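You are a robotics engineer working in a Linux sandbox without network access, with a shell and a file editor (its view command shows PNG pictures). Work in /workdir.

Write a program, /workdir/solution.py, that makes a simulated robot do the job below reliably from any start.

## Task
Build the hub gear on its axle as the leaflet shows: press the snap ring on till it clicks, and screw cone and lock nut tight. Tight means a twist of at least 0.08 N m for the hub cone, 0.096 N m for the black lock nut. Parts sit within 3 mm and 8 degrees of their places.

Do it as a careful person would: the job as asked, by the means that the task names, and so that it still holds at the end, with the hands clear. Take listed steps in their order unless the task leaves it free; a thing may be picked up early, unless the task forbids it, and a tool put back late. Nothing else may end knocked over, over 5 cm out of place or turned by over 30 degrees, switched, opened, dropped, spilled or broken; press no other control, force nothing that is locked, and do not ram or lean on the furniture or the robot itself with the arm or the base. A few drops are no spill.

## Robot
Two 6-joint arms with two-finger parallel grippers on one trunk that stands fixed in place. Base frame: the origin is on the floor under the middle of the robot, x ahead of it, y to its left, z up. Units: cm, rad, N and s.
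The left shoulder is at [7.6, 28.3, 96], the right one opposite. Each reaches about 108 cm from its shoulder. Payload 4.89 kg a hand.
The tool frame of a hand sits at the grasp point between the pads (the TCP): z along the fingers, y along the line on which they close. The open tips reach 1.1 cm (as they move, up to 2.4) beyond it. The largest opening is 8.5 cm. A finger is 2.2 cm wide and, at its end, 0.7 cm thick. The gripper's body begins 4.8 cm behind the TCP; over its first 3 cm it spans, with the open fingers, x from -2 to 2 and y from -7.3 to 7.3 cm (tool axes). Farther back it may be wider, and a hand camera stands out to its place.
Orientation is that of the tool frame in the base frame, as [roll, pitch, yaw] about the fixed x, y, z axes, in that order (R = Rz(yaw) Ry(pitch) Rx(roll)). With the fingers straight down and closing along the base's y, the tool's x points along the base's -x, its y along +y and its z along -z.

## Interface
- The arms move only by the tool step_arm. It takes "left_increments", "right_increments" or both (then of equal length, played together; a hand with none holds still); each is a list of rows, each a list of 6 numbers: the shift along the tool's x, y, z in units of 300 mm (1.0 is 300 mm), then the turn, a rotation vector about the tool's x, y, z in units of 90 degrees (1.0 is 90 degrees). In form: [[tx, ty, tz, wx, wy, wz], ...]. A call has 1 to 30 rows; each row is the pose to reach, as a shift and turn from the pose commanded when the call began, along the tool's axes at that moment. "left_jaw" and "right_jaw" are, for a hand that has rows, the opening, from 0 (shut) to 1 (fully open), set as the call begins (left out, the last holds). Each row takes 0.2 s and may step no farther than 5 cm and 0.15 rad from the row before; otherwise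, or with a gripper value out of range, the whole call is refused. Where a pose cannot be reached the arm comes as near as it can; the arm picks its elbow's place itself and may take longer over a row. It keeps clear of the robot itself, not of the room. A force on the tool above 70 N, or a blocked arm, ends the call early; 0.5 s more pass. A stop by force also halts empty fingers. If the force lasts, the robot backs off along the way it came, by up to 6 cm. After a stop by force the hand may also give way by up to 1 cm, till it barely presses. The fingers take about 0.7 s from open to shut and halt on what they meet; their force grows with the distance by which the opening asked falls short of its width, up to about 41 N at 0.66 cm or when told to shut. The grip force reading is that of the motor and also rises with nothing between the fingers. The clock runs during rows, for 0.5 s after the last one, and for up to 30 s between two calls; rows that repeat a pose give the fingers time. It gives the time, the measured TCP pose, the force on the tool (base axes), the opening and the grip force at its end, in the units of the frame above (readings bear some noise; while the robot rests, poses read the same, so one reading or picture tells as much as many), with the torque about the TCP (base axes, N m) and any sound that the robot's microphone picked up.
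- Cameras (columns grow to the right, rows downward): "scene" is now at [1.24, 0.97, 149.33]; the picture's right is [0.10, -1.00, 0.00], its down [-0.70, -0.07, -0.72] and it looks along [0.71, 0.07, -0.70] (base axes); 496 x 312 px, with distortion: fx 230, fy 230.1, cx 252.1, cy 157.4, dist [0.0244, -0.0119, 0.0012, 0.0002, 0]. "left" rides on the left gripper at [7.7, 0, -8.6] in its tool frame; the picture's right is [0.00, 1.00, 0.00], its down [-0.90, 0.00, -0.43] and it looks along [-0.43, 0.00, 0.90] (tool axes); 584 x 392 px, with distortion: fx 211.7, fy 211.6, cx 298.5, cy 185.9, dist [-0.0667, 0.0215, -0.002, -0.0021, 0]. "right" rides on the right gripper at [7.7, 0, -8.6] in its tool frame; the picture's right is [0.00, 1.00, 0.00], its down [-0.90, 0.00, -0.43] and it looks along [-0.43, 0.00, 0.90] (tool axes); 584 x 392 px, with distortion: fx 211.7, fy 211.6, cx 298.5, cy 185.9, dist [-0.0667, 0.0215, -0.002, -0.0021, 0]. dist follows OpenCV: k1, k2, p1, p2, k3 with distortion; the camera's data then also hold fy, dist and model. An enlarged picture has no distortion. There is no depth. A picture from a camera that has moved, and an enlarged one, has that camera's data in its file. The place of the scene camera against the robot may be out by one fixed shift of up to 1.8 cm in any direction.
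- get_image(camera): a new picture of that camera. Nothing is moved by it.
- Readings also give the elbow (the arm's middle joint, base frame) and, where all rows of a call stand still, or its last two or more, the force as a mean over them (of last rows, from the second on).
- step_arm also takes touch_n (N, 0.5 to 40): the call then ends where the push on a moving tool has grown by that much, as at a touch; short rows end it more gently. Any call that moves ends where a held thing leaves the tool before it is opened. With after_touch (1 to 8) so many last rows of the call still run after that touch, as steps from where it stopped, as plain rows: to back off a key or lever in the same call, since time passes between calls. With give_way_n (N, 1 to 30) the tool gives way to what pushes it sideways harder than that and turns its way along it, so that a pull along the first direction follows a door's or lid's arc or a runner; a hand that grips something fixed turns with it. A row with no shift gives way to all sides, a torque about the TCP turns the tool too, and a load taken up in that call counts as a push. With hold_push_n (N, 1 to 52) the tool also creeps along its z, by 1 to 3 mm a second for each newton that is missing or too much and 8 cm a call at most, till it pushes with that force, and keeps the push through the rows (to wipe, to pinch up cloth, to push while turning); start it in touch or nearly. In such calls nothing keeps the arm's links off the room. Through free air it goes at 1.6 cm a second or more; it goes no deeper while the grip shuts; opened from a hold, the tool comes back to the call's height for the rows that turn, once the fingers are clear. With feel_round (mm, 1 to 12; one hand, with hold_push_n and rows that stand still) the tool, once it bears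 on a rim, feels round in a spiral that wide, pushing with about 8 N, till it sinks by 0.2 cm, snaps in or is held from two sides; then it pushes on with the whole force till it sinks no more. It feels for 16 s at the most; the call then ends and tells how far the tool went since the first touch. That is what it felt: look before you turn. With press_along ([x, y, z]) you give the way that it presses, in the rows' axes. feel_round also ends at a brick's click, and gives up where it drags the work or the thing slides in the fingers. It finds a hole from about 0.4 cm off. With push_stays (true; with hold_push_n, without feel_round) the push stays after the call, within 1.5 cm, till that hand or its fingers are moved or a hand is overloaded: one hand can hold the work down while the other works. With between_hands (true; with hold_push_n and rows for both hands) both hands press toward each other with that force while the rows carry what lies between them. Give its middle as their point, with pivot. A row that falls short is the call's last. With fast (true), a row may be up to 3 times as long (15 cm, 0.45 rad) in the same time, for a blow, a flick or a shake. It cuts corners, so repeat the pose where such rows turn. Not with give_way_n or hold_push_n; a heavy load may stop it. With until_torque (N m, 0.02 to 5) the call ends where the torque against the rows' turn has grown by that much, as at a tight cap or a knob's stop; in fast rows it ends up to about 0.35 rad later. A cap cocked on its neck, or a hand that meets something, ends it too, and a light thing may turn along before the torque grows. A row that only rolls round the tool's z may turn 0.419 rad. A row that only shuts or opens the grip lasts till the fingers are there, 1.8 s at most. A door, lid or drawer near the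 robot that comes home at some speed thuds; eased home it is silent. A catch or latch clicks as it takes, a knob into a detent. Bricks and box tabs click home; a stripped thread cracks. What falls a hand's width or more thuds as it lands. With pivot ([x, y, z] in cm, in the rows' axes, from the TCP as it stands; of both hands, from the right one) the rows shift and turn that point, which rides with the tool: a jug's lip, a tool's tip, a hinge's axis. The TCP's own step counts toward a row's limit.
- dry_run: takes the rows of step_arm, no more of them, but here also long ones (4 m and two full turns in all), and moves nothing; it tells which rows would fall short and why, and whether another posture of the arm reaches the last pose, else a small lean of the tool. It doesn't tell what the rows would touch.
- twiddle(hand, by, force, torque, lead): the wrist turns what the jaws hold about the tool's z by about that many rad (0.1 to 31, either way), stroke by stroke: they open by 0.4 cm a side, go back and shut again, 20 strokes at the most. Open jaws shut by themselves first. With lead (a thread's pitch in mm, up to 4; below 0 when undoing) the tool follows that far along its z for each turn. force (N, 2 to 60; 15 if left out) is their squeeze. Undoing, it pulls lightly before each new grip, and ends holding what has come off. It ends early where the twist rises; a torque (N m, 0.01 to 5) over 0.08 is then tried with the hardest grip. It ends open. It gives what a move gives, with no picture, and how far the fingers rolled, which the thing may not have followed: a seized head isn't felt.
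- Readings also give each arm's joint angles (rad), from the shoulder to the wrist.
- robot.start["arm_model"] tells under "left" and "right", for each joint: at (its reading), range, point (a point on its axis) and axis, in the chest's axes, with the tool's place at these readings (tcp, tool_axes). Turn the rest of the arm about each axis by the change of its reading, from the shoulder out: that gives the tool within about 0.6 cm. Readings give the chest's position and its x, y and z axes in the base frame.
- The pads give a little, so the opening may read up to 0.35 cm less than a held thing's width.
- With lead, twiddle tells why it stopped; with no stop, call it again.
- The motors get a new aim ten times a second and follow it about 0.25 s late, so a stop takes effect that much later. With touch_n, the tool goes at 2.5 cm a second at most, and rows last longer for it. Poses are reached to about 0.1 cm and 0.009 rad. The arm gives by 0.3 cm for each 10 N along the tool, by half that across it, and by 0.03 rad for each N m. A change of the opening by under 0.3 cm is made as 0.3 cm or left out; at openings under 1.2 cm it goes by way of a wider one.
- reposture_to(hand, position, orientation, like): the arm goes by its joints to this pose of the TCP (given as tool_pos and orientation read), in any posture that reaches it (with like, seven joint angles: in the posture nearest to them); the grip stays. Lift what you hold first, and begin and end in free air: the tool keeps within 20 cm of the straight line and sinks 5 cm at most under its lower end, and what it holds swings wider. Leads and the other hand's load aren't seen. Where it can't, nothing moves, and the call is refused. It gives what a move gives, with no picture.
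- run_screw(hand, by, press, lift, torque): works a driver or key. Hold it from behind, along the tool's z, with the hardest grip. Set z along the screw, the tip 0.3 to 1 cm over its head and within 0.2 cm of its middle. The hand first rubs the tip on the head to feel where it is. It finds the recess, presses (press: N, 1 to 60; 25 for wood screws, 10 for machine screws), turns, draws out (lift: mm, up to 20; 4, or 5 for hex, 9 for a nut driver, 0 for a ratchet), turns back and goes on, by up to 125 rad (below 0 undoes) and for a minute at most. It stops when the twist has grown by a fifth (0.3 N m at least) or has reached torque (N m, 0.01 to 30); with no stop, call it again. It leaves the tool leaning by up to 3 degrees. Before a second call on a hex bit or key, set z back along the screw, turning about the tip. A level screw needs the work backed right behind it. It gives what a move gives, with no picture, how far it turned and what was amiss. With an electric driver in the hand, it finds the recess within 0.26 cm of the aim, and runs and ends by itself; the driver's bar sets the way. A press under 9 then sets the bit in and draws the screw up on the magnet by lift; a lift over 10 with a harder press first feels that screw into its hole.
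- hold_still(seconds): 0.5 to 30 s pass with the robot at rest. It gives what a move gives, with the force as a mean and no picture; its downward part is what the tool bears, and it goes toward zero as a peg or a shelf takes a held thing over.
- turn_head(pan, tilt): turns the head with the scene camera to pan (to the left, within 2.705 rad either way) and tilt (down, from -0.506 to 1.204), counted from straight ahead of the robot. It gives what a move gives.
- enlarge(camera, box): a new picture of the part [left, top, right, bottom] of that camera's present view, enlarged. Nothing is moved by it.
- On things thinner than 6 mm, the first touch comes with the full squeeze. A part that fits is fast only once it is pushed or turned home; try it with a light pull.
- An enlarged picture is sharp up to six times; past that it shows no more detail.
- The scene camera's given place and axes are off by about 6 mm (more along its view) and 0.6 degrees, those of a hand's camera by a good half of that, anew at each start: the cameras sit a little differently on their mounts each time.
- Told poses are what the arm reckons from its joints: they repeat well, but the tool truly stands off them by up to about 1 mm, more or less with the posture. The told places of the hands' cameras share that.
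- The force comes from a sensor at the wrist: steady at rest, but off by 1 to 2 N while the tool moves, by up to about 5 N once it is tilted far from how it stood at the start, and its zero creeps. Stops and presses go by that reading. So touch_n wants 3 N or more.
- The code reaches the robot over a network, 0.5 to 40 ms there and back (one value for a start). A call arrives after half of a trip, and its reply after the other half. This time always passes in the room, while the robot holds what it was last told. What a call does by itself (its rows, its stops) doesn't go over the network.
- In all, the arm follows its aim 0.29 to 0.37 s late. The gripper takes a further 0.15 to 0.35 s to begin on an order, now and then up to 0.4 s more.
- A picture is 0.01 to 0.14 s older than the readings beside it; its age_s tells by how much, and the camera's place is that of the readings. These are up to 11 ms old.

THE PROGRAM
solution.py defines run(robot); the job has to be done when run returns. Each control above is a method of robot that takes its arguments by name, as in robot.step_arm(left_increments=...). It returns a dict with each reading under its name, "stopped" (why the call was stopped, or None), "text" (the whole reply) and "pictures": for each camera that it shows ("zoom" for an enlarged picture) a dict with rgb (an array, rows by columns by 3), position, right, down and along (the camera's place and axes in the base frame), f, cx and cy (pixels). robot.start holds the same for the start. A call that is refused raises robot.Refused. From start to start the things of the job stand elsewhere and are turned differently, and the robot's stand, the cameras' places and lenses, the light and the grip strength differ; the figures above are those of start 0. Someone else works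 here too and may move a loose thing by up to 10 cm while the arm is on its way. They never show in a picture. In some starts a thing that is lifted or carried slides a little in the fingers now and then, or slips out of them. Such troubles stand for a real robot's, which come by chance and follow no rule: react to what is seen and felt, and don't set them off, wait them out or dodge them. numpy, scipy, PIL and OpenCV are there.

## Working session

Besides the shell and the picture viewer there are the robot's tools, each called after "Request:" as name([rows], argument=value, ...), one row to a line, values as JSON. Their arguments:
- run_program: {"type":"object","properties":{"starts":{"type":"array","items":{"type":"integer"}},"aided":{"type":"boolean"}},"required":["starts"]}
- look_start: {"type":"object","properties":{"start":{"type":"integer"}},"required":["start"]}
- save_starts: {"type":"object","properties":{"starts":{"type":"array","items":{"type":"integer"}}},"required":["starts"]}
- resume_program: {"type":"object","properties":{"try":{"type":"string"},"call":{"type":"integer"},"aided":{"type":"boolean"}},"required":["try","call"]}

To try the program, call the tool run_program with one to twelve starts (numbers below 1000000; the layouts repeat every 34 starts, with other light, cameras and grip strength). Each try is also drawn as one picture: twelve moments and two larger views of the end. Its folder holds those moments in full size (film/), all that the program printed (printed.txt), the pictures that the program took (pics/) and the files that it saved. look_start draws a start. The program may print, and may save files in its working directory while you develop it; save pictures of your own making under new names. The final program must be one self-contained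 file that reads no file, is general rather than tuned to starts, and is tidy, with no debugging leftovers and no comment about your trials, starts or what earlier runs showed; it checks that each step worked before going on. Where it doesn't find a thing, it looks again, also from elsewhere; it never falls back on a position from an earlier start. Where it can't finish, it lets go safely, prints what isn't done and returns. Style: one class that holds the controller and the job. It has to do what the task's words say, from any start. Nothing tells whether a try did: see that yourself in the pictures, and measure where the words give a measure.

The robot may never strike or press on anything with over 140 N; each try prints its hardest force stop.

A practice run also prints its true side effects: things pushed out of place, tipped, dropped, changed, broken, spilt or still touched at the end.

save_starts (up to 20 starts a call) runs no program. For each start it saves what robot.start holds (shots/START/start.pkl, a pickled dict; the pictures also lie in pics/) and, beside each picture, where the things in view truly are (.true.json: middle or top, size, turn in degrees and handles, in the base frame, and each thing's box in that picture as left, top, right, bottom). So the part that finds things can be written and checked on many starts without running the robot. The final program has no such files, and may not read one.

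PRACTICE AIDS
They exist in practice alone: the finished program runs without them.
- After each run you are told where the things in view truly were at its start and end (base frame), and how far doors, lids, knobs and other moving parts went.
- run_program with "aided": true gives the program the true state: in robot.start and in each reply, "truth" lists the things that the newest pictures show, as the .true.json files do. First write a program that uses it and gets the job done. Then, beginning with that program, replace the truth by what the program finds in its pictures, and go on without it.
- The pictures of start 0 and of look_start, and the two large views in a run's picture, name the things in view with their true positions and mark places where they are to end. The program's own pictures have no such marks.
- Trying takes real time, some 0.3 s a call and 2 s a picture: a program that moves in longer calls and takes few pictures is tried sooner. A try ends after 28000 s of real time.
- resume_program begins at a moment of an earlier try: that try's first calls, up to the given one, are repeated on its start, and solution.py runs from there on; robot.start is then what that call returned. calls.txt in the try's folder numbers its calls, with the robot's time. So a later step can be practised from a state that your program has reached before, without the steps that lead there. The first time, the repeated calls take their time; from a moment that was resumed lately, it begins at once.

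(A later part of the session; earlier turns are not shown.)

```bash
cd /workdir && cat src/e_hand.py
```

```text
# ---------------------------------------------------------------- the hand and its surroundings

PAD = 1.1
OPEN = 8.5
SMALL_LEANS = np.radians([0, 2, 4, 7, 10, 14, 19, 25])
CORNERS = np.array([[x, y, z] for x in (-1, 1) for y in (-1, 1) for z in (-1, 1)], float)


def other(hand):
    return HANDS[1 - HANDS.index(hand)]


def tip_reach(opening):
    """How far the fingertips stand beyond the TCP."""
    return np.sqrt(5.75 ** 2 - (opening / 2 - 0.57) ** 2) - 3.32


def facing(heading, lean=0.0):
    """The hand pointing down, its fingers leaning toward heading; at heading 0 the camera is on the -x side."""
    return pose(turn=[0, 0, heading]) @ pose(turn=[0, np.pi - lean, 0])


def block(x0, x1, y0, y1, z0, z1):
    return pose([(x0 + x1) / 2, (y0 + y1) / 2, (z0 + z1) / 2]), np.abs([x1 - x0, y1 - y0, z1 - z0]) / 2


def finger_blocks(opening):
    """The fingers and their links as boxes (pose, half sizes) in the tool frame."""
    y, tip = opening / 2, tip_reach(opening)
    blocks = []
    for s in (-1, 1):
        root, end = np.array([0, s * 1.32, -7.76]), np.array([0, s * (y + 0.75), tip - 4.45])
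        link = pose((root + end) / 2, [np.arctan2(root[1] - end[1], end[2] - root[2]), 0, 0])
        blocks += [block(-PAD, PAD, s * y, s * (y + 0.75), tip - 3.75, tip),
                   block(-0.8, 0.8, s * (y + 0.7), s * (y + 1.4), tip - 3.75, tip - 1.2),
                   block(-1.4, 1.4, s * (y + 0.2), s * (y + 2.2), tip - 5.2, tip - 3.7),
                   block(-1.4, 1.4, s * (y + 1.5), s * (y + 3.2), tip - 8.0, tip - 4.4),
                   block(-1.4, 1.4, s * 2.5, s * max(y + 3.3, 5.2), -10.0, tip - 7.5),
                   (link, np.array([1.95, 0.6, 3.4]))]
    return blocks + [block(-2.0, 2.0, -3.8, 3.8, -8.5, -6.2), block(-2.0, 2.0, -1.5, 1.5, -6.2, -4.8)]


HAND_BLOCKS = [block(-3.8, 3.8, -4.0, 4.0, -30.0, -8.3), block(-5.9, -3.0, -2.6, 2.6, -12.5, -7.7),
               block(6.1, 9.9, -2.6, 2.6, -12.0, -7.6), block(3.5, 6.5, -1.5, 1.5, -13.0, -9.7)]


def packed(blocks):
    """Boxes as arrays for quick distance checks."""
    return Record(into=np.array([inverse(T) for T, _ in blocks]), half=np.array([half for _, half in blocks]),
                  corners=np.vstack([apply(T, CORNERS * half) for T, half in blocks]))


def gap_to(boxes, points):
    """The smallest distance between boxes and points; below 0 where they overlap."""
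    if not len(points):
        return np.inf
    beyond = np.abs(boxes.into[:, :3, :3] @ points.T + boxes.into[:, :3, 3:]) - boxes.half[..., None]
    return beyond.max(1).min()


def within(points, area, margin=0.0):
    x, y = points[..., 0], points[..., 1]
    return (x > area[0] - margin) & (x < area[1] + margin) & (y > area[2] - margin) & (y < area[3] + margin)


def ground(points, margin=0.0):
    """The height of bench, board or the stand's foot under points, in the board's frame."""
    raised = within(points, BOARD_AREA, margin) | within(points, OTHER_BOARD_AREA, margin)
    return np.where(raised, FOOT_HEIGHT * within(points, FOOT_AREA, margin), -BOARD_THICKNESS)


def grid(x0, x1, y0, y1, step):
    x, y = np.meshgrid(np.linspace(x0, x1, int((x1 - x0) / step) + 2), np.linspace(y0, y1, int((y1 - y0) / step) + 2))
    return np.column_stack([x.ravel(), y.ravel()])


def easel_points(y0, y1):
    """Points on a leaning leaflet and the two sides of its prop."""
    x, z = grid(9, 26, -1, 25, 1.5).T
    sides = [np.column_stack([x, np.full(len(x), y), z])[x > 8.8 + 0.55 * z] for y in (y0, y1)]
    return np.vstack([on_leaflet(grid(0, 31.5, y0, y1, 1.2)) - [0.2, 0, 0], *sides])


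PEG_POINTS = hull_points([tube(0, p.peg[0], 0, p.peg[1], p.home[:2, 3]) for p in PARTS])
EDGE_POINTS = np.vstack([path(level(rectangle(*area), 0), spacing=0.35)[:, :3]
                         for area in (BOARD_AREA, OTHER_BOARD_AREA)])
FOOT_POINTS = np.vstack([level(grid(*FOOT_AREA, 0.7), z) for z in np.linspace(0, FOOT_HEIGHT, 3)])
CLAMP_POINTS = hull_points([tube(0, 1.5, 2.2, 3.5), tube(0, 1.1, 3.5, 4.2), tube(0, 0.8, 2.2, 3.5, (2, 0))])
LEAFLET_POINTS = easel_points(-21.6, 21.6)
OTHER_LEAFLET_POINTS = easel_points(-66.0, -36.5)
OTHER_KIT_POINTS = np.vstack([level(grid(-12, 6, -60, -39.5, 1.5), z) for z in (0, 2.5)])


def cover(mask, view, points):
    """Marks in a mask what a convex thing with these points covers of a view."""
    uv = np.clip(project(view, points), -2e4, 2e4)
    cv2.fillConvexPoly(mask, cv2.convexHull(uv.astype(np.int32)), 1)


def blind_fingers(view, tool, opening):
    """Marks where the hand's own fingers cover a picture."""
    view.blind[:] = 0
    view.hand = tool, opening
    for T, half in finger_blocks(opening):
        cover(view.blind, view, apply(tool @ T, CORNERS * (half + 0.04)))


# ---------------------------------------------------------------- finding loose parts

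CELL = 0.15
CELLS = np.dstack(np.meshgrid(np.arange(BENCH_AREA[0] - 3, BENCH_AREA[1], CELL),
                              np.arange(BENCH_AREA[2], BENCH_AREA[3] + 3, CELL), indexing="ij"))


def unlike_wood(views, board, known):
    """A map over CELLS: 1 where the tint is not that of board or bench, 0 where it is, nan where nothing shows.

    known lists the points of things that are left out."""
    floor = ground(CELLS)
    points = apply(board, np.dstack([CELLS, floor + 0.5]))
    total, weight = np.zeros(floor.shape), np.zeros(floor.shape)
    for view in views:
        mask = view.blind.copy()
        for thing in known:
            cover(mask, view, thing)
        u, v = np.moveaxis(project(view, points).astype(np.float32), 2, 0)
        seen = cv2.remap(1 - cv2.dilate(mask, np.ones((9, 9), np.uint8)), u, v, cv2.INTER_NEAREST) > 0
        seen &= within(CELLS, BENCH_AREA, -0.3)
        logs = np.log(cv2.GaussianBlur(view.rgb.astype(np.float32), (0, 0), 2) + 4)
        tint = cv2.remap(logs - logs.mean(2, keepdims=True), u, v, cv2.INTER_LINEAR)
        kinds = [seen & (floor == height) for height in np.unique(floor)]
        woods = [np.median(tint[kind], axis=0) for kind in kinds if kind.sum() > 300]
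        if woods:
            odd = np.min([np.linalg.norm(tint[seen] - wood, axis=1) for wood in woods], axis=0)
            steep = unit(view.camera[:3, 3] - points[seen])[:, 2] ** 8
            total[seen] += steep * np.clip(odd / 0.08 - 0.6, 0, 1)
            weight[seen] += steep
    return total / np.where(weight > 0, weight, np.nan)


def spots_in(chart, radius, count):
    """Where on such a map a thing of this radius may lie, the likeliest first."""
    def mean_within(inner, outer):
        n = int(outer / CELL)
        distance = CELL * np.hypot(*np.mgrid[-n:n + 1, -n:n + 1])
        kernel = ((distance >= inner) & (distance <= outer)).astype(float)
        shown = cv2.filter2D(np.isfinite(chart).astype(float), -1, kernel)
        return cv2.filter2D(np.nan_to_num(chart), -1, kernel) / np.maximum(shown, 0.7 * kernel.sum())

    score, spots = mean_within(0.4 * radius, radius + 0.1) - 0.6 * mean_within(radius + 0.4, radius + 1.2), []
    while len(spots) < count and score.max() > 0.12:
        spots.append(CELLS[np.unravel_index(score.argmax(), score.shape)])
        score[np.linalg.norm(CELLS - spots[-1], axis=2) < 1.6 * radius + 0.4] = 0
    return spots


def set_down(form, T):
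    """A pose in the board's frame, raised or lowered till the part rests on board or bench."""
    points = apply(T, form.hull)
    return shifted(T, UP * (ground(points, -0.15) - points[:, 2]).max())


def spins(form, count):
    """So many turns about the bore, evenly spread over those in which a shape looks different."""
    return [pose(turn=UP * 2 * np.pi * k / count / form.fold) for k in range(count)] if form.fold else [np.eye(4)]


def flipped(form, T):
    return T @ pose(UP * form.height, [0, np.pi, 0])


def attitudes(form):
    """Ways in which a part may be turned, coarsely."""
    for tilt, count in ((0, 1), (18, 8), (38, 12), (62, 12), (90, 16), (120, 12), (142, 8), (162, 8), (180, 1)):
        for x, y in around(np.radians(tilt), np.arange(count) * 2 * np.pi / count):
            for spin in spins(form, {1: 4, 4: 5, 6: 3}.get(form.fold, 2)):
                yield pose(turn=[x, y, 0]) @ pose([0, 0, -form.height / 2]) @ spin


def at_depth(views, form, T, cell, rises):
    """Moves a pose along the first view's ray, by that one of the rises which suits the other views best."""
    ray = views[0].camera[:3, 3] - apply(T, UP * form.height / 2)
    shifts, total = np.outer(rises, ray / ray[2]), -1e-3 * np.abs(rises)
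    for view in views[1:]:
        points, _, angles = outline(view, form, inverse(view.camera) @ T)
        maps = edge_maps(view, cell)
        uv = np.rint(project(view, apply(T, points) + shifts[:, None]) / cell).astype(int)
        u, v = np.moveaxis(np.clip(uv, 0, np.array(maps.shape[:0:-1]) - 1), 2, 0)
        total += all_round(angles, np.maximum(maps[np.rint(angles * 12 / np.pi).astype(int) % 12, v, u], 0))
    return shifted(T, shifts[total.argmax()])


def recognise(views, board, form, spot, span=1.3):
    """Tries a shape in all attitudes at a spot on the board, also on top of other things; gives (match, pose)."""
    def worth(found):
        shown = sum(len(outline(view, form, inverse(view.camera) @ found[1])[0]) for view in views)
        return (found[0] - 0.02 * lean_of(found[1])) * shown ** 0.35

    def refine(T, rises):
        T = at_depth(views, form, settle(views[:1], form, T, slack, reaches=(3 * cell, 2 * cell, cell))[1], cell, rises)
        return settle(views, form, T, slack, reaches=(4 * cell, 3 * cell, *WIDE))

    point = apply(board, [*spot, ground(spot) + 0.6])
    rim = point + level(around(form.radius, np.arange(12) * np.pi / 6), 0)
    shares = [(in_sight(view, project(view, rim)).mean() * unit(view.camera[:3, 3] - point)[2], view) for view in views]
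    views = [view for share, view in ranked(shares)[:4] if share > 0.4]
    if not views:
        return 0.0, pose(point)
    eye = views[0].camera[:3, 3]
    scale = views[0].f / apply(inverse(views[0].camera), point)[2]
    cell, hits, slack = int(np.clip(scale / 12, 2, 6)), [], [1, 1, 0.4, 0.3, 0.3, 0.3]
    for turn in attitudes(form):
        for score, T in slide(views[0], form, board @ set_down(form, shifted(turn, [*spot, 0])), span * scale, cell):
            ray = eye - apply(T, UP * form.height / 2)
            rise = (board @ set_down(form, inverse(board) @ T) - T)[2, 3]
            hits.append((score - 0.02 * lean_of(T), shifted(T, ray * rise / ray[2])))
    if not hits:
        return 0.0, pose(point)
    starts = [hit for low, high, count in ((0, 4, 5), (0.1, 0.8, 3), (0, 0.1, 2), (2.7, 4, 1))
              for hit in ranked(hit for hit in hits if low <= lean_of(hit[1]) < high)[:count]]
    fits = [refine(T, np.arange(-1.2, 3.0, 0.1)) for _, T in starts]
    T = max(fits, key=worth)[1]
    fits += [refine(side @ spin, np.arange(-0.8, 0.8, 0.1))
             for side in (T, flipped(form, T)) for spin in spins(form, 6 if form.fold > 1 or form.wire else 30)]
    if form.wire and best(fits)[0] < 0.44:
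        middle = apply(inverse(board) @ T, UP * form.height / 2)
        for (x, y), spin in product(around(np.pi / 2, np.arange(12) * np.pi / 12), spins(form, 5)):
            T = pose([*middle[:2], ground(middle) + form.radius], [x, y, 0]) @ pose(-UP * form.height / 2) @ spin
            fits.append(settle(views, form, board @ T, slack, reaches=WIDE))
        for _ in range(2):
            T = max(fits, key=worth)[1]
            fits += [settle(views, form, shifted(T, [x, y, 0]) @ spin, slack, reaches=(12, *WIDE))
                     for (x, y), spin in product(around(0.17, np.arange(5) * 0.4 * np.pi), spins(form, 7))]
    score, T = max(fits, key=worth)
    level_poses = [upright(T) if T[2, 2] > 0 else flipped(form, upright(flipped(form, T))), hits[0][1]]
    standing = best(settle(views, form, start, [1, 1, 0.1, 0, 0, 0.3], reaches=(4 * cell, *WIDE))
                    for T in level_poses for start in (T, board @ set_down(form, inverse(board) @ T)))
    return standing if form.wire and abs(T[2, 2]) > 0.9 else max((standing, (score - 0.04, T)), key=worth)


# ---------------------------------------------------------------- grips

def fitting_grips(part):
    """Ways to hold a part across its y so that it can go on the axle: (cost, width, the tool in the part's frame)."""
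    fingers = packed(finger_blocks(part.width + 0.2))
    heights = [z for z in part.low + np.array([0, 0.12, 0.25, 0.5]) if z <= max(part.low, part.shoulder - 0.36)]
    for lean in np.radians([0, 5, -5, 10, -10, 16, -16, 23, -23, 30, -30, 37, -37, 45, -45, -55]):
        corner = np.sign(lean) * PAD
        usual = corner * min(abs(lean) / 0.7, 0.7)
        offsets = ((0, usual), (0.3, usual - 0.35), (0.5, usual + 0.35), (3, -0.3 * corner))
        for (extra, offset), z in product(offsets, heights + [0.02] * (part.low < 0)):
            grip = pose(UP * z) @ facing(0, lean) @ pose([-offset, 0, -tip_reach(part.width)])
            if abs(offset) < 0.85 and gap_to(fingers, apply(inverse(grip), part.form.hull)) > 0.02:
                yield extra + 3 * abs(lean) + 12 * max(lean - 0.15, 0) + 3 * (z - part.low), part.width, grip


def grips_across(part, width, frame):
    """Ways to hold a part from any side at a width that lies along the y of a frame."""
    fingers = packed(finger_blocks(width + 0.2))
    for lean, offset, depth in product(np.radians(np.arange(-180, 180, 15)), (0, 0.75, -0.75), (0.45, 0.2)):
        grip = frame @ facing(0, lean) @ pose([-offset, 0, depth - tip_reach(width)])
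        if gap_to(fingers, apply(inverse(grip), part.form.hull)) > 0.02:
            yield 5 * abs(lean + 0.2) + abs(offset) - 3 * depth, width, grip


def rough_grips(part):
    """Ways to hold a part only to set it down elsewhere: from outside, by two pins, by its wall or by its faces."""
    form, grips = part.form, []
    inner, outer, z0, z1 = max(form.tubes, key=lambda ring: (ring[1], ring[3]))[:4]
    holds = [(0, part.width, pose(UP * (max(part.low, 0) + part.shoulder) / 2), part.flats),
             (1.5, 2 * outer, pose(UP * (z0 + z1) / 2), 0)]
    if part.name == "planet carrier":
        holds.append((3, 2 * np.hypot(*PINS[0]) + 0.5, pose(UP * (form.height - 0.8), UP * np.pi / 4), 4))
    if inner > 1.6:
        inside = np.sqrt(inner ** 2 - PAD ** 2)
        holds.append((8, outer - inside, pose([0, (outer + inside) / 2, (z0 + z1) / 2]), 0))
    if form.wire:
        holds.append((8, form.height, pose(UP * form.height / 2, [np.pi / 2, 0, 0]), 0))
    for extra, width, frame, count in holds:
        grips += all_turns([(cost + extra, *way) for cost, *way in grips_across(part, width, frame)], count)
    return grips


def all_turns(grips, count):
    """These grips in so many turns about the bore; all round for a count of 0."""
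    turns = [pose(turn=UP * angle) for angle in np.linspace(0, 2 * np.pi, count or 24, endpoint=False)]
    return [(cost, width, turn @ grip) for cost, width, grip in grips for turn in turns]
```

```bash
cd /workdir && cat src/f_motion.py
```

```text
# ---------------------------------------------------------------- the robot and the job

class HubBuilder:
    """Controls both arms and builds the hub. A step that did not work raises RuntimeError."""

    def __init__(self, robot):
        self.robot = robot
        self.reading = dict(robot.start)
        self.arm = {hand: self.arm_sizes(robot.start["arm_model"][hand]) for hand in HANDS}
        self.fix = {camera: np.eye(4) for camera in (*HANDS, "scene")}
        self.offset = {camera: np.zeros(3) for camera in (*HANDS, "scene")}
        self.mount = {hand: inverse(self.tool(hand)) @ told_camera(robot.start["pictures"][hand]) for hand in HANDS}
        self.aim = {hand: self.tool(hand) for hand in HANDS}
        self.aim_weight = dict.fromkeys(HANDS, 1)
        self.board = self.stand = self.leaflet = None
        self.where = {}
        self.built = []
        self.missed = []
        self.way = []
        self.held = dict.fromkeys(HANDS)
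        self.parked = set()
        self.sounds = ""

    # ------------------------------------------------------------ arms

    def arm_sizes(self, model):
        points, axis = np.array(model["point"]), np.array(model["axis"][1])
        upper, lower = (np.linalg.norm(np.cross(points[b] - points[a], axis)) for a, b in ((1, 3), (3, 4)))
        wrist = abs((points[6] - points[5]) @ model["axis"][5])
        tool_z = np.array(model["tool_axes"])[2]
        length = (np.array(model["tcp"]) - points[5]) @ tool_z
        return Record(base=points[0] + self.reading["chest position"], span=upper + lower, wrist=wrist,
                      side=(points[5] - points[0]) @ axis, tool=length, roll=model["range"][6][1])

    def posture(self, hand, T):
        """The reach that an arm has to spare at a pose, the roll of its last joint and its two wrist points."""
        arm, z = self.arm[hand], T[:3, 2]
        outer = T[:3, 3] - arm.tool * z - arm.base
        heading = np.arctan2(outer[1], outer[0]) - np.arcsin(arm.side / max(np.hypot(*outer[:2]), 20))
        s, c = np.sin(heading), np.cos(heading)
        link = unit([-z[2] * c, -z[2] * s, z[0] * c + z[1] * s])
        inner = outer - arm.wrist * link
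        return Record(spare=arm.span - np.hypot(inner[0] * c + inner[1] * s, inner[2]),
                      roll=np.arctan2(link @ T[:3, 1], -link @ T[:3, 0]), outward=np.array([c, s, 0]),
                      wrists=arm.base + np.array([outer, inner]))

    def spare(self, hand, *poses):
        """The least reach to spare at these poses; below 0 if one cannot be taken."""
        postures = [self.posture(hand, T) for T in poses]
        return min(p.spare if abs(p.roll) < self.arm[hand].roll - 0.12 else -1.0 for p in postures)

    def tool(self, hand):
        return pose(self.reading[f"{hand}_tool_pos"] + self.offset[hand],
                    Rotation.from_euler("xyz", self.reading[f"{hand}_orientation"]).as_rotvec())

    def opening(self, hand):
        return float(np.clip(self.reading[f"{hand}_gripper_width"], 0, OPEN))

    def force(self, hand):
        return np.array(self.reading[f"{hand}_contact_force"], float)

    def order(self, control, **arguments):
        try:
            reply = getattr(self.robot, control)(**arguments)
        except self.robot.Refused as refusal:
            raise RuntimeError(f"the robot refused a move: {refusal}") from refusal
        self.reading.update(reply)
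        self.sounds += reply.get("heard", "")
        return reply

    def follow(self, hand, poses, jaw=None, **options):
        """Leads a hand through poses, one a row; gives the last reply."""
        self.parked.discard(hand)
        if jaw is not None:
            options[f"{hand}_jaw"] = float(np.clip(jaw / OPEN, 0, 1))
        for first in range(0, len(poses), 30):
            rows = [self.aim[hand], *poses[first:first + 30]]
            steps = [inverse(rows[0]) @ T for T in rows[1:]]
            options[f"{hand}_increments"] = [np.r_[T[:3, 3] / 30, turn_of(T) / (np.pi / 2)].tolist() for T in steps]
            reply = self.order("step_arm", **options)
            self.track_aim(hand, rows, reply["stopped"], {"hold_push_n", "give_way_n"} & set(options))
            if reply["stopped"]:
                break
        return reply

    def track_aim(self, hand, rows, stopped, yielded):
        """Keeps track of the commanded pose, from which the next rows count. Each move ends a little off it."""
        tool, aim = self.tool(hand), rows[-1]
        if stopped:
            self.aim[other(hand)], self.aim_weight[other(hand)] = self.tool(other(hand)), 0
        if stopped and "row's line" in stopped and not yielded:
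            between = [blend(a, b, share) for a, b in zip(rows, rows[1:]) for share in np.linspace(0, 1, 20)]
            aim = min(between, key=lambda T: apart(T, tool))
        elif stopped or yielded or apart(aim, tool) > 0.3 + 0.04 * np.linalg.norm(self.force(hand)):
            aim, self.aim_weight[hand] = tool, 1
        elif apart(rows[0], aim) > 0.5 and np.linalg.norm(self.force(hand)) < 2.5:
            self.aim_weight[hand] = min(self.aim_weight[hand] + 1, 15, 1 + 100 / apart(rows[0], aim))
            aim = blend(aim, tool, 1 / self.aim_weight[hand])
        self.aim[hand] = aim

    def line(self, hand, start, goal, step=3.0):
        """Poses from start to goal that end gently, keep within reach and roll the way the last joint can."""
        rolls = [self.posture(hand, T).roll for T in (start, goal)]
        swing = np.cross(start[:3, 2], goal[:3, 2])
        swing = unit(swing) * np.arctan2(np.linalg.norm(swing), start[:3, 2] @ goal[:3, 2])
        shift = goal[:3, 3] - start[:3, 3]
        turning = np.linalg.norm(swing) + abs(rolls[1] - rolls[0]) + np.linalg.norm(shift[:2]) / 60
        count = int(1.25 * max(np.linalg.norm(shift) / step, turning / 0.13)) + 2
        speeds = np.minimum(1, np.minimum(np.arange(1, count + 1) / 2, np.arange(count, 0, -1) / 3))
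        poses = []
        for share in np.cumsum(speeds)[:-1] / speeds.sum():
            T = placed(pose(turn=swing * share) @ start, start[:3, 3] + shift * share)
            here = self.posture(hand, T)
            T = shifted(T, here.outward * min(here.spare - 0.3, 0))
            poses.append(T @ pose(turn=[0, 0, rolls[0] + (rolls[1] - rolls[0]) * share - here.roll]))
        return poses + [goal]

    def move(self, hand, goal, step=3.0, **options):
        reply = self.follow(hand, self.line(hand, self.aim[hand], goal, step), **options)
        if "held thing" in (reply["stopped"] or "") and not self.held[hand]:
            self.follow(hand, self.line(hand, self.aim[hand], goal, step), **options)

    def set_jaw(self, hand, opening):
        self.follow(hand, [self.aim[hand]], jaw=opening)

    def things(self, without=None):
        """The points of each thing whose place is known."""
        return [apply(self.stand, CLAMP_POINTS), apply(self.stand, AXLE.hull),
                apply(self.board @ self.leaflet, LEAFLET_POINTS), apply(self.board, OTHER_LEAFLET_POINTS),
                apply(self.board, OTHER_KIT_POINTS),
                *(apply(T, PART[name].form.hull) for name, T in self.where.items() if name != without)]

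    def obstacles(self, without=None, near=None):
        """Points on all that a hand must keep clear of, everywhere or while it works near a pose."""
        points = np.vstack([apply(self.board, PEG_POINTS), apply(self.board, EDGE_POINTS),
                            apply(self.stand, FOOT_POINTS), *self.things(without)])
        return points if near is None else points[np.hypot(*(points - near[:3, 3])[:, :2].T) < 30]

    def hand_boxes(self, *openings, load=None):
        blocks = [b for opening in openings for b in finger_blocks(opening)] + HAND_BLOCKS
        if load:
            radius, height = load.part.form.radius, load.part.form.height
            blocks.append((load.pose @ pose([0, 0, height / 2]), np.array([radius, radius, height / 2])))
        return packed(blocks)

    def height_of(self, T, boxes):
        """How far the hand at a pose is above board and bench."""
        corners = apply(inverse(self.board) @ T, boxes.corners)
        return (corners[:, 2] - ground(corners, 0.05)).min()

    def clearance(self, T, boxes, points):
        """How far the hand at a pose is from the points and from board and bench."""
        near = apply(inverse(T), points)
        near = near[((near > boxes.corners.min(0) - 3) & (near < boxes.corners.max(0) + 3)).all(1)]
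        return min(gap_to(boxes, near), self.height_of(T, boxes))

    def is_free(self, hand, poses, boxes, points, margin):
        for T in poses:
            wrists = self.posture(hand, T).wrists
            low = apply(inverse(self.board), wrists[wrists[:, 2] < BENCH_HEIGHT + 7.5])
            if (self.clearance(T, boxes, points) < margin or (low[:, 0] > BENCH_AREA[0] - 7).any()
                    or np.linalg.norm(points[:, None] - wrists, axis=2).min() < 7.0):
                return False
        return True

    def travel(self, hand, goal, jaw=None):
        """Brings a hand to a pose through free air, by the lowest way that is clear."""
        self.park(other(hand))
        poses = self.route(hand, goal, jaw or self.opening(hand))
        reply = self.follow(hand, poses, jaw=jaw)
        if "held thing" in (reply["stopped"] or ""):
            raise RuntimeError("it slipped out of the fingers")
        if reply["stopped"] or np.linalg.norm(self.tool(hand)[:3, 3] - goal[:3, 3]) > 1.0:
            raise RuntimeError(f"the {hand} hand did not get where it was sent")

    def route(self, hand, goal, opening):
        """Rows to a goal that keep their distance from all things, also while the fingers move."""
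        start, points, load = self.aim[hand], self.obstacles(), self.held[hand]
        early = self.hand_boxes(*np.linspace(self.opening(hand), opening, 4), load=load)
        late = self.hand_boxes(opening, load=load)
        ends = [(T, self.clearance(T, boxes, points) - 0.1) for T, boxes in ((start, early), (goal, late))]
        routes = [[]]
        for height, line in ((0, None), (6, None), (10, None), (10, -3), (14, -3), (18, None), (19, -3), (23, -8)):
            a, b = (self.drawn_back(hand, T, max(height + self.board[2, 3], start[2, 3], goal[2, 3]), line)
                    for T in (start, goal))
            turning = [self.drawn_back(hand, placed(T, at[:3, 3]), at[2, 3]) for T, at in ((a, b), (b, a))]
            routes += [[b], [a], [a, b], *([a, T, b] for T in turning)]
        routes = [route for route in routes if not route or self.spare(hand, *route) > 0]
        for margin, growth, wait in ((1.5, 0.3, 0), (0.6, 0.1, 9), (0.25, 0, 9)):
            for route in routes:
                stops, poses = [start, *route, goal], [start] * wait
                poses += [T for a, b in zip(stops, stops[1:]) if apart(a, b) > 0.01 for T in self.line(hand, a, b)]
                if all(self.is_free(hand, [T], early if k < 9 else late, points,
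                                    min(margin, *(gap + growth * np.linalg.norm((T - E)[:3, 3]) for E, gap in ends)))
                       for k, T in enumerate(poses)):
                    return poses + [goal]
        raise RuntimeError(f"there is no free way for the {hand} hand")

    def drawn_back(self, hand, T, height, line=None):
        """A pose raised to a height, brought before a line on the board and into the arm's reach."""
        T = shifted(T, UP * (height - T[2, 3]))
        if line is not None:
            T = shifted(T, self.board[:3, 0] * min(line - apply(inverse(self.board), T[:3, 3])[0], 0))
        here = self.posture(hand, T)
        return shifted(T, here.outward * min(here.spare - 1.0, 0))

    def park(self, hand):
        """Takes a hand up and out to its own side."""
        if hand in self.parked:
            return
        start, side = self.aim[hand], np.sign(self.arm[hand].base[1])
        goal = placed(facing(0), self.arm[hand].base + [46, 6 * side, 10])
        stops = [start, self.drawn_back(hand, start, max(start[2, 3], goal[2, 3] - 9)), goal]
        self.follow(hand, [T for a, b in zip(stops, stops[1:]) for T in self.line(hand, a, b, 4.0)])
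        self.parked.add(hand)
```

```bash
cd /workdir && cat src/g_sight.py
```

```text
    # ------------------------------------------------------------ looking

    def camera_pose(self, hand, T):
        return T @ self.mount[hand] @ self.fix[hand]

    def enlarged(self, camera, where, point, radius):
        """An enlarged view, by a camera at that pose, of what lies within radius of a point."""
        lens = self.robot.start["pictures"][camera]
        size = np.array(lens["rgb"].shape[1::-1], float)
        x, y, depth = apply(inverse(where), point)
        flat = np.array([x, y]) / depth
        half = size / 2 * np.clip(2 * lens["f"] * radius * (1 + 0.6 * flat @ flat) / depth / size[1], 1 / 6, 1)
        middle = lens["f"] * flat * (1 + lens["dist"][0] * min(flat @ flat, 1)) + [lens["cx"], lens["cy"]]
        middle = np.clip(middle, half, size - half)
        box = np.rint([*(middle - half), *(middle + half)]).astype(int).tolist()
        picture = self.order("enlarge", camera=camera, box=box)["pictures"]["zoom"]
        return make_view(picture, self.fix[camera], self.offset[camera])

    def look(self, hand, point, radius):
        view = self.enlarged(hand, self.camera_pose(hand, self.tool(hand)), point, radius)
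        blind_fingers(view, self.tool(hand), self.opening(hand))
        return view

    def find_board(self):
        """Finds the board and its leaflet roughly, with the head's camera."""
        for pan in (self.reading["head pan, tilt"][0], 0.0, 0.35, -0.35):
            self.order("turn_head", pan=pan, tilt=0.7)
            picture = self.order("get_image", camera="scene")["pictures"]["scene"]
            view = make_view(picture, self.fix["scene"], self.offset["scene"])
            hits = [hit for x, y in grid(55, 111, -56, 56, 14.1) for yaw in np.radians(np.arange(-33, 34, 3))
                    for hit in slide(view, BOARD, pose([x, y, BENCH_HEIGHT + BOARD_THICKNESS], UP * yaw), 20)]
            slack = [5, 5, 0, 0, 0, 0.1]
            board = best(settle([view], BOARD, T, slack, reaches=WIDE) for _, T in ranked(hits)[:12])[1]
            view = self.enlarged("scene", view.camera, apply(board, [6, 0, 8]), 30)
            score, self.board = settle([view], BOARD, board, slack, reaches=WIDE)
            leaflet = best(settle([view], LEAFLET, self.board @ pose([0, y, 0]), [2, 5, 0.5, 0, 0, 0.05], reaches=WIDE)
                           for y in range(-12, 13))[1]
            self.note("board", view, BOARD, self.board, score, (inverse(self.board) @ leaflet)[:3, 3])
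            if score > 0.35:
                self.stand = self.board
                self.leaflet = inverse(self.board) @ leaflet
                self.leaflet[:3, 3] = min(self.leaflet[0, 3], 0), self.leaflet[1, 3], 0
                return
        raise RuntimeError("the board with the kit is not in sight")

    def close_in(self, hand):
        """Corrects the board's pose by the parts on their pegs, seen from well above."""
        side = np.sign(self.arm[hand].base[1])
        for x, distance in ((-6, 34), (-9, 38), (-3, 31)):
            point = apply(self.board, [x, 19 * side, 0])
            self.view_from(hand, point, UP - 0.25 * self.board[:3, 0], distance, yaw_of(self.board))
            view = self.look(hand, point, 13)
            score, board = 0, self.board
            for span in (7, 2):
                score, board = best(locate([view], PEGGED, pose(point, UP * yaw) @ shifted(board, -point),
                                           [2, 2, 1, 0, 0, 0.05], span) for yaw in np.linspace(-0.06, 0.06, 7))
            self.note("close", view, PEGGED, board, score, (inverse(self.board) @ board)[:3, 3])
            if score > 0.4:
                self.board = self.stand = board
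                return
        raise RuntimeError("the parts are not on their pegs")

    def map_bench(self):
        """Finds the board and sets both hand cameras by it; gives their views."""
        for hand in HANDS:
            self.park(hand)
        self.find_board()
        self.close_in("right")
        views = self.survey("right")
        self.board = self.stand = self.calibrate("right", views)
        more = self.survey("left")
        self.offset["left"] = (self.board - self.calibrate("left", more))[:3, 3]
        self.aim["left"] = shifted(self.aim["left"], self.offset["left"])
        for view in more:
            view.camera = shifted(view.camera, self.offset["left"])
        return views + more

    def view_from(self, hand, point, toward, distance, heading=None, lean=None):
        """Moves an empty hand so that its camera sees a point from about that direction and distance."""
        points, boxes, now = self.obstacles(), self.hand_boxes(OPEN, 3.0), self.tool(hand)
        roll = self.posture(hand, now).roll
        inward = unit((self.arm[hand].base - point) * [1, 1, 0])
        choices = []
        for turn in np.radians(np.arange(-180, 180, 20)):
            for tilt in (-0.4, -0.2, 0, 0.2, 0.4, 0.6):
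                T = facing(turn, -tilt)
                camera = self.camera_pose(hand, T)
                for farther, aslant in ((0, 0), (4, 0), (0, 0.25), (9, 0), (4, 0.25), (4, 0.5), (9, 0.5), (14, 0.3)):
                    direction = unit(unit(toward) + aslant * inward)
                    x, y, depth = -direction @ camera[:3, :3]
                    if abs(x) > 0.5 * depth or not -0.6 * depth < y < (0.3 * depth - 0.8 * abs(x)):
                        continue
                    goal = shifted(T, point + direction * (distance + farther) - camera[:3, 3])
                    wish = (abs(self.posture(hand, goal).roll - roll) if heading is None
                            else 6 * abs(wrap(turn - heading)))
                    wish += abs(tilt) if lean is None else 8 * abs(tilt + lean)
                    choices.append((wish + 0.3 * farther + 8 * aslant + abs(x), len(choices), goal))
        for _, _, goal in sorted(choices):
            if (self.spare(hand, goal) > 0.8 and goal[2, 3] > self.board[2, 3] + 6
                    and self.is_free(hand, [goal], boxes, points, 2.5)):
                return self.travel(hand, goal, jaw=OPEN)
        raise RuntimeError(f"the {hand} camera cannot get a view")

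    def survey(self, hand):
        """Views of a hand's half of the board, some with the hand turned and leaning."""
        side, views, mounts = np.sign(self.arm[hand].base[1]), [], []
        spots = [(x, y * side, 0, None) for k, y in enumerate((30, 18, 6)) for x in (-11.5, -1.5, 8.5)[::(-1) ** k]]
        spots += [(x, y * side, heading * side, lean) for x, y, heading, lean in (
            (-7, 12, -0.5, 0.3), (-8, 20, -1.5, 0), (-7, 14, 0, -0.4),
            (-8, 22, 1.2, 0.2), (-7, 13, 1.8, 0), (-7, 18, 2.6, -0.4))]
        for x, y, heading, lean in spots:
            point = apply(self.board, [x, y, 0])
            camera = self.camera_pose(hand, facing(heading, lean or 0))
            try:
                if lean is None:
                    self.view_from(hand, point, UP, 24, yaw_of(self.board))
                else:
                    self.view_from(hand, point, 0.15 * camera[:3, 1] - camera[:3, 2], 17, heading, lean)
            except RuntimeError:
                continue
            views.append(self.look(hand, point, 7))
            mounts.append(inverse(self.tool(hand)) @ views[-1].told)
        if views:
            mean = np.mean(mounts, axis=0)
            self.mount[hand] = pose(mean[:3, 3], turn_of(mean))
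        return views

    def calibrate(self, hand, views):
        """Finds how a hand's camera sits on its mount, from the parts on their pegs; gives the board's pose."""
        seen = []
        for view in views:
            for p in LANDMARKS:
                top = UP * p.form.height
                if in_sight(view, project(view, apply(self.board @ p.home, [top])))[0]:
                    score, T = locate([view], p.form, self.board @ p.home, [0.3, 0.3, 0.5, 0, 0, 0], 1.5)
                    if score > 0.45:
                        seen.append((view, apply(p.home, top), project(view, apply(T, top))))
        if len(seen) < 10:
            raise RuntimeError(f"the {hand} camera does not show the parts on their pegs")

        def board(x):
            return nudge(self.board, [*x[6:9], 0, 0, x[9]])

        def misses(x):
            rows = [pixels(view, apply(inverse(view.told @ pose(x[:3], x[3:6])) @ board(x), point)) - uv
                    for view, point, uv in seen]
            return np.r_[np.ravel(rows), x[:3] / 1.2, x[3:6] / 0.016,
                         (board(x)[2, 3] - BENCH_HEIGHT - BOARD_THICKNESS) / 0.15]

        x = least_squares(misses, np.zeros(10), loss="soft_l1").x
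        self.log("calibrated", hand, x, len(seen), misses(x).std(), np.abs(misses(x)).max())
        self.fix[hand] = pose(x[:3], x[3:6])
        for view in views:
            view.camera = view.told @ self.fix[hand]
            blind_fingers(view, *view.hand)
        return board(x)


    # ------------------------------------------------------------ finding parts

    def nearest_hand(self, point):
        return min(HANDS, key=lambda hand: np.linalg.norm(point - self.arm[hand].base) + 5 * (hand in self.parked))

    def take_stock(self, views):
        """Notes where the parts lie; those that have left their pegs are told apart, the large ones first."""
        self.where = {p.name: self.board @ p.home for p in LANDMARKS}
        for names in (LOOSE[:4], LOOSE[4:]):
            chart = unlike_wood(views, self.board, self.things())
            options = [[recognise(views, self.board, form, spot) for spot in spots_in(chart, form.radius, 5)]
                       + [(0.2, None)] for form in (PART[name].form for name in names)]
            choices = [choice for choice in product(*options)
                       if all(np.linalg.norm((a - b)[:2, 3]) > 1.7
                              for a, b in combinations([T for _, T in choice if T is not None], 2))]
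            choice = max(choices, key=lambda pairs: sum(score for score, _ in pairs))
            self.where.update({name: T for name, (_, T) in zip(names, choice) if T is not None})
            for name, (score, T) in zip(names, choice): self.log("stock", name, score, T is not None and ((inverse(self.board) @ T)[:3, 3], np.degrees(lean_of(T))))

    def views_of(self, spots, directions, distance, radius):
        """Views of spots on the board from directions, both in its frame, as far as the arms can get them."""
        views = []
        for spot, direction in product(spots, directions):
            point = apply(self.board, [*spot, ground(spot) + 0.6])
            hand = self.nearest_hand(point)
            try:
                self.view_from(hand, point, self.board[:3, :3] @ direction, distance)
            except RuntimeError:
                continue
            views.append(self.look(hand, point, radius))
        return views

    def spot_of(self, part, T):
        """Where on the board the middle of a part at a pose is."""
        return apply(inverse(self.board) @ T, UP * part.form.height / 2)[:2]

    def is_another(self, part, T):
        """Whether a pose found for a part lies largely within, or right under, other parts."""
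        inside = np.zeros(len(part.form.hull), bool)
        for name in set(self.where) - {part.name}:
            points, tubes = apply(inverse(self.where[name]) @ T, part.form.hull)[:, None], PART[name].form.tubes
            radii = np.linalg.norm(points[..., :2] - tubes[:, 4:6], axis=2)
            inside |= ((radii > tubes[:, 0] - 0.15) & (radii < tubes[:, 1] + 0.15)
                       & (points[..., 2] > tubes[:, 2] - 1.0) & (points[..., 2] < tubes[:, 3] - 0.05)).any(1)
        return inside.mean() > 0.35

    def identify(self, part, views, spot):
        """How well a part shows at a spot, and its pose; other parts and wooden pegs do not count."""
        for view in views:
            view.screens = [(PART[name].form, T) for name, T in self.where.items()
                            if np.linalg.norm(self.spot_of(PART[name], T) - spot) < 6]
        score, T = recognise(views, self.board, part.form, spot)
        covered = np.linalg.norm(CELLS - self.spot_of(part, T), axis=2) < part.form.radius
        wooden = score < 0.45 and (unlike_wood(views, self.board, [])[covered] < 0.3).sum() > 0.75 * covered.sum()
        return 0.0 if wooden or self.is_another(part, T) else score, T

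    def likely_spots(self, part, area):
        """Looks over an area of the bench; gives the spots where a part may lie, by its tint or by its outline."""
        spots = sorted(grid(*np.clip(area, [-12, -12, -36, -36], [11, 11, 30, 30]), 14), key=lambda spot: spot[1])
        views = self.views_of(spots, [UP], 27, 9)
        tinted, outlined = spots_in(unlike_wood(views, self.board, self.things()), part.form.radius, 6), []
        hits = [hit for view, spin in product(views, spins(part.form, 3)) for hit in slide(
            view, part.form, placed(spin, on_plane(view, view.size / 2, self.board[2, 3] + 0.8)), 280, count=4)]
        for _, T in ranked(hits):
            spot = self.spot_of(part, T)
            if (within(spot, BENCH_AREA) and not self.is_another(part, T)
                    and all(np.linalg.norm(spot - old) > 1 for old in tinted + outlined)):
                outlined.append(spot)
        found = [pair for spots, count in ((tinted, 3), (outlined[:6], 2))
                 for pair in ranked(self.identify(part, views, spot) for spot in spots)[:count]]
        self.log("candidates", [(round(score, 2), self.spot_of(part, T).round(1).tolist()) for score, T in found])
        return [self.spot_of(part, T) for score, T in found if score > 0.18]

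    def find(self, part):
        """Looks closely at a part where it was; if it is not there, along its way and then all over the bench."""
        last = self.where.pop(part.name, self.way[0] if self.way else self.board @ part.home)
        x, y = np.transpose([self.spot_of(part, T) for T in (last, *self.way)])
        score, T = 0.0, None
        for area in (None, (x.min() - 5, x.max() + 5, y.min() - 4, y.max() + 4), BENCH_AREA):
            for spot in self.likely_spots(part, area) if area else [self.spot_of(part, last)]:
                if score < 0.45 - 2 * part.form.wire:
                    views = self.views_of([spot], [[0.2, 0, 1], [-0.35, 0.5, 1], [-0.35, -0.5, 1]], 17,
                                          part.form.radius + 1.4)
                    found = self.identify(part, views, spot)
                    for view in views: self.note("find " + part.name, view, part.form, found[1], found[0], (inverse(self.board) @ found[1])[:3, 3], np.degrees(lean_of(found[1])))
                    score, T = best([(score, T), found])
            if score > (0.35 if area else 0.45) - 2 * part.form.wire:
                self.where[part.name] = T
                return
        raise RuntimeError(f"the {part.name} is not to be found")

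    def find_stand(self):
        """Looks whether the stand has slid, and if so moves along all that is known to be on it."""
        point, views = apply(self.stand, UP * 6), []
        hand = self.nearest_hand(point)
        for side in (-0.3, 0.3):
            self.view_from(hand, point, self.board[:3, :3] @ [-0.2, side, 1], 25)
            views.append(self.look(hand, point, 7))
            views[-1].screens = self.stack("axle")
        score, T = best(locate(views, STAND, self.stand @ pose(turn=UP * yaw), [2, 2, 0, 0, 0, 0.2], 4.0)
                        for yaw in np.linspace(-0.3, 0.3, 9))
        for view in views: self.note("stand", view, STAND, T, score, (T - self.stand)[:3, 3], np.degrees(yaw_of(inverse(self.stand) @ T)))
        if score > 0.35 and apart(T, self.stand) > 0.35:
            carried = [name for name, known in self.where.items() if self.on_stand(known)]
            self.where.update({name: T @ inverse(self.stand) @ self.where[name] for name in carried})
            self.stand = T

    def find_neighbours(self, part):
        """Looks anew at the loose parts near this one, in case one has been moved into the way."""
        for name in set(LOOSE) & set(self.where) - {part.name, *self.built}:
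            if np.linalg.norm((self.where[name] - self.where[part.name])[:3, 3]) < 15:
                self.find(PART[name])
```

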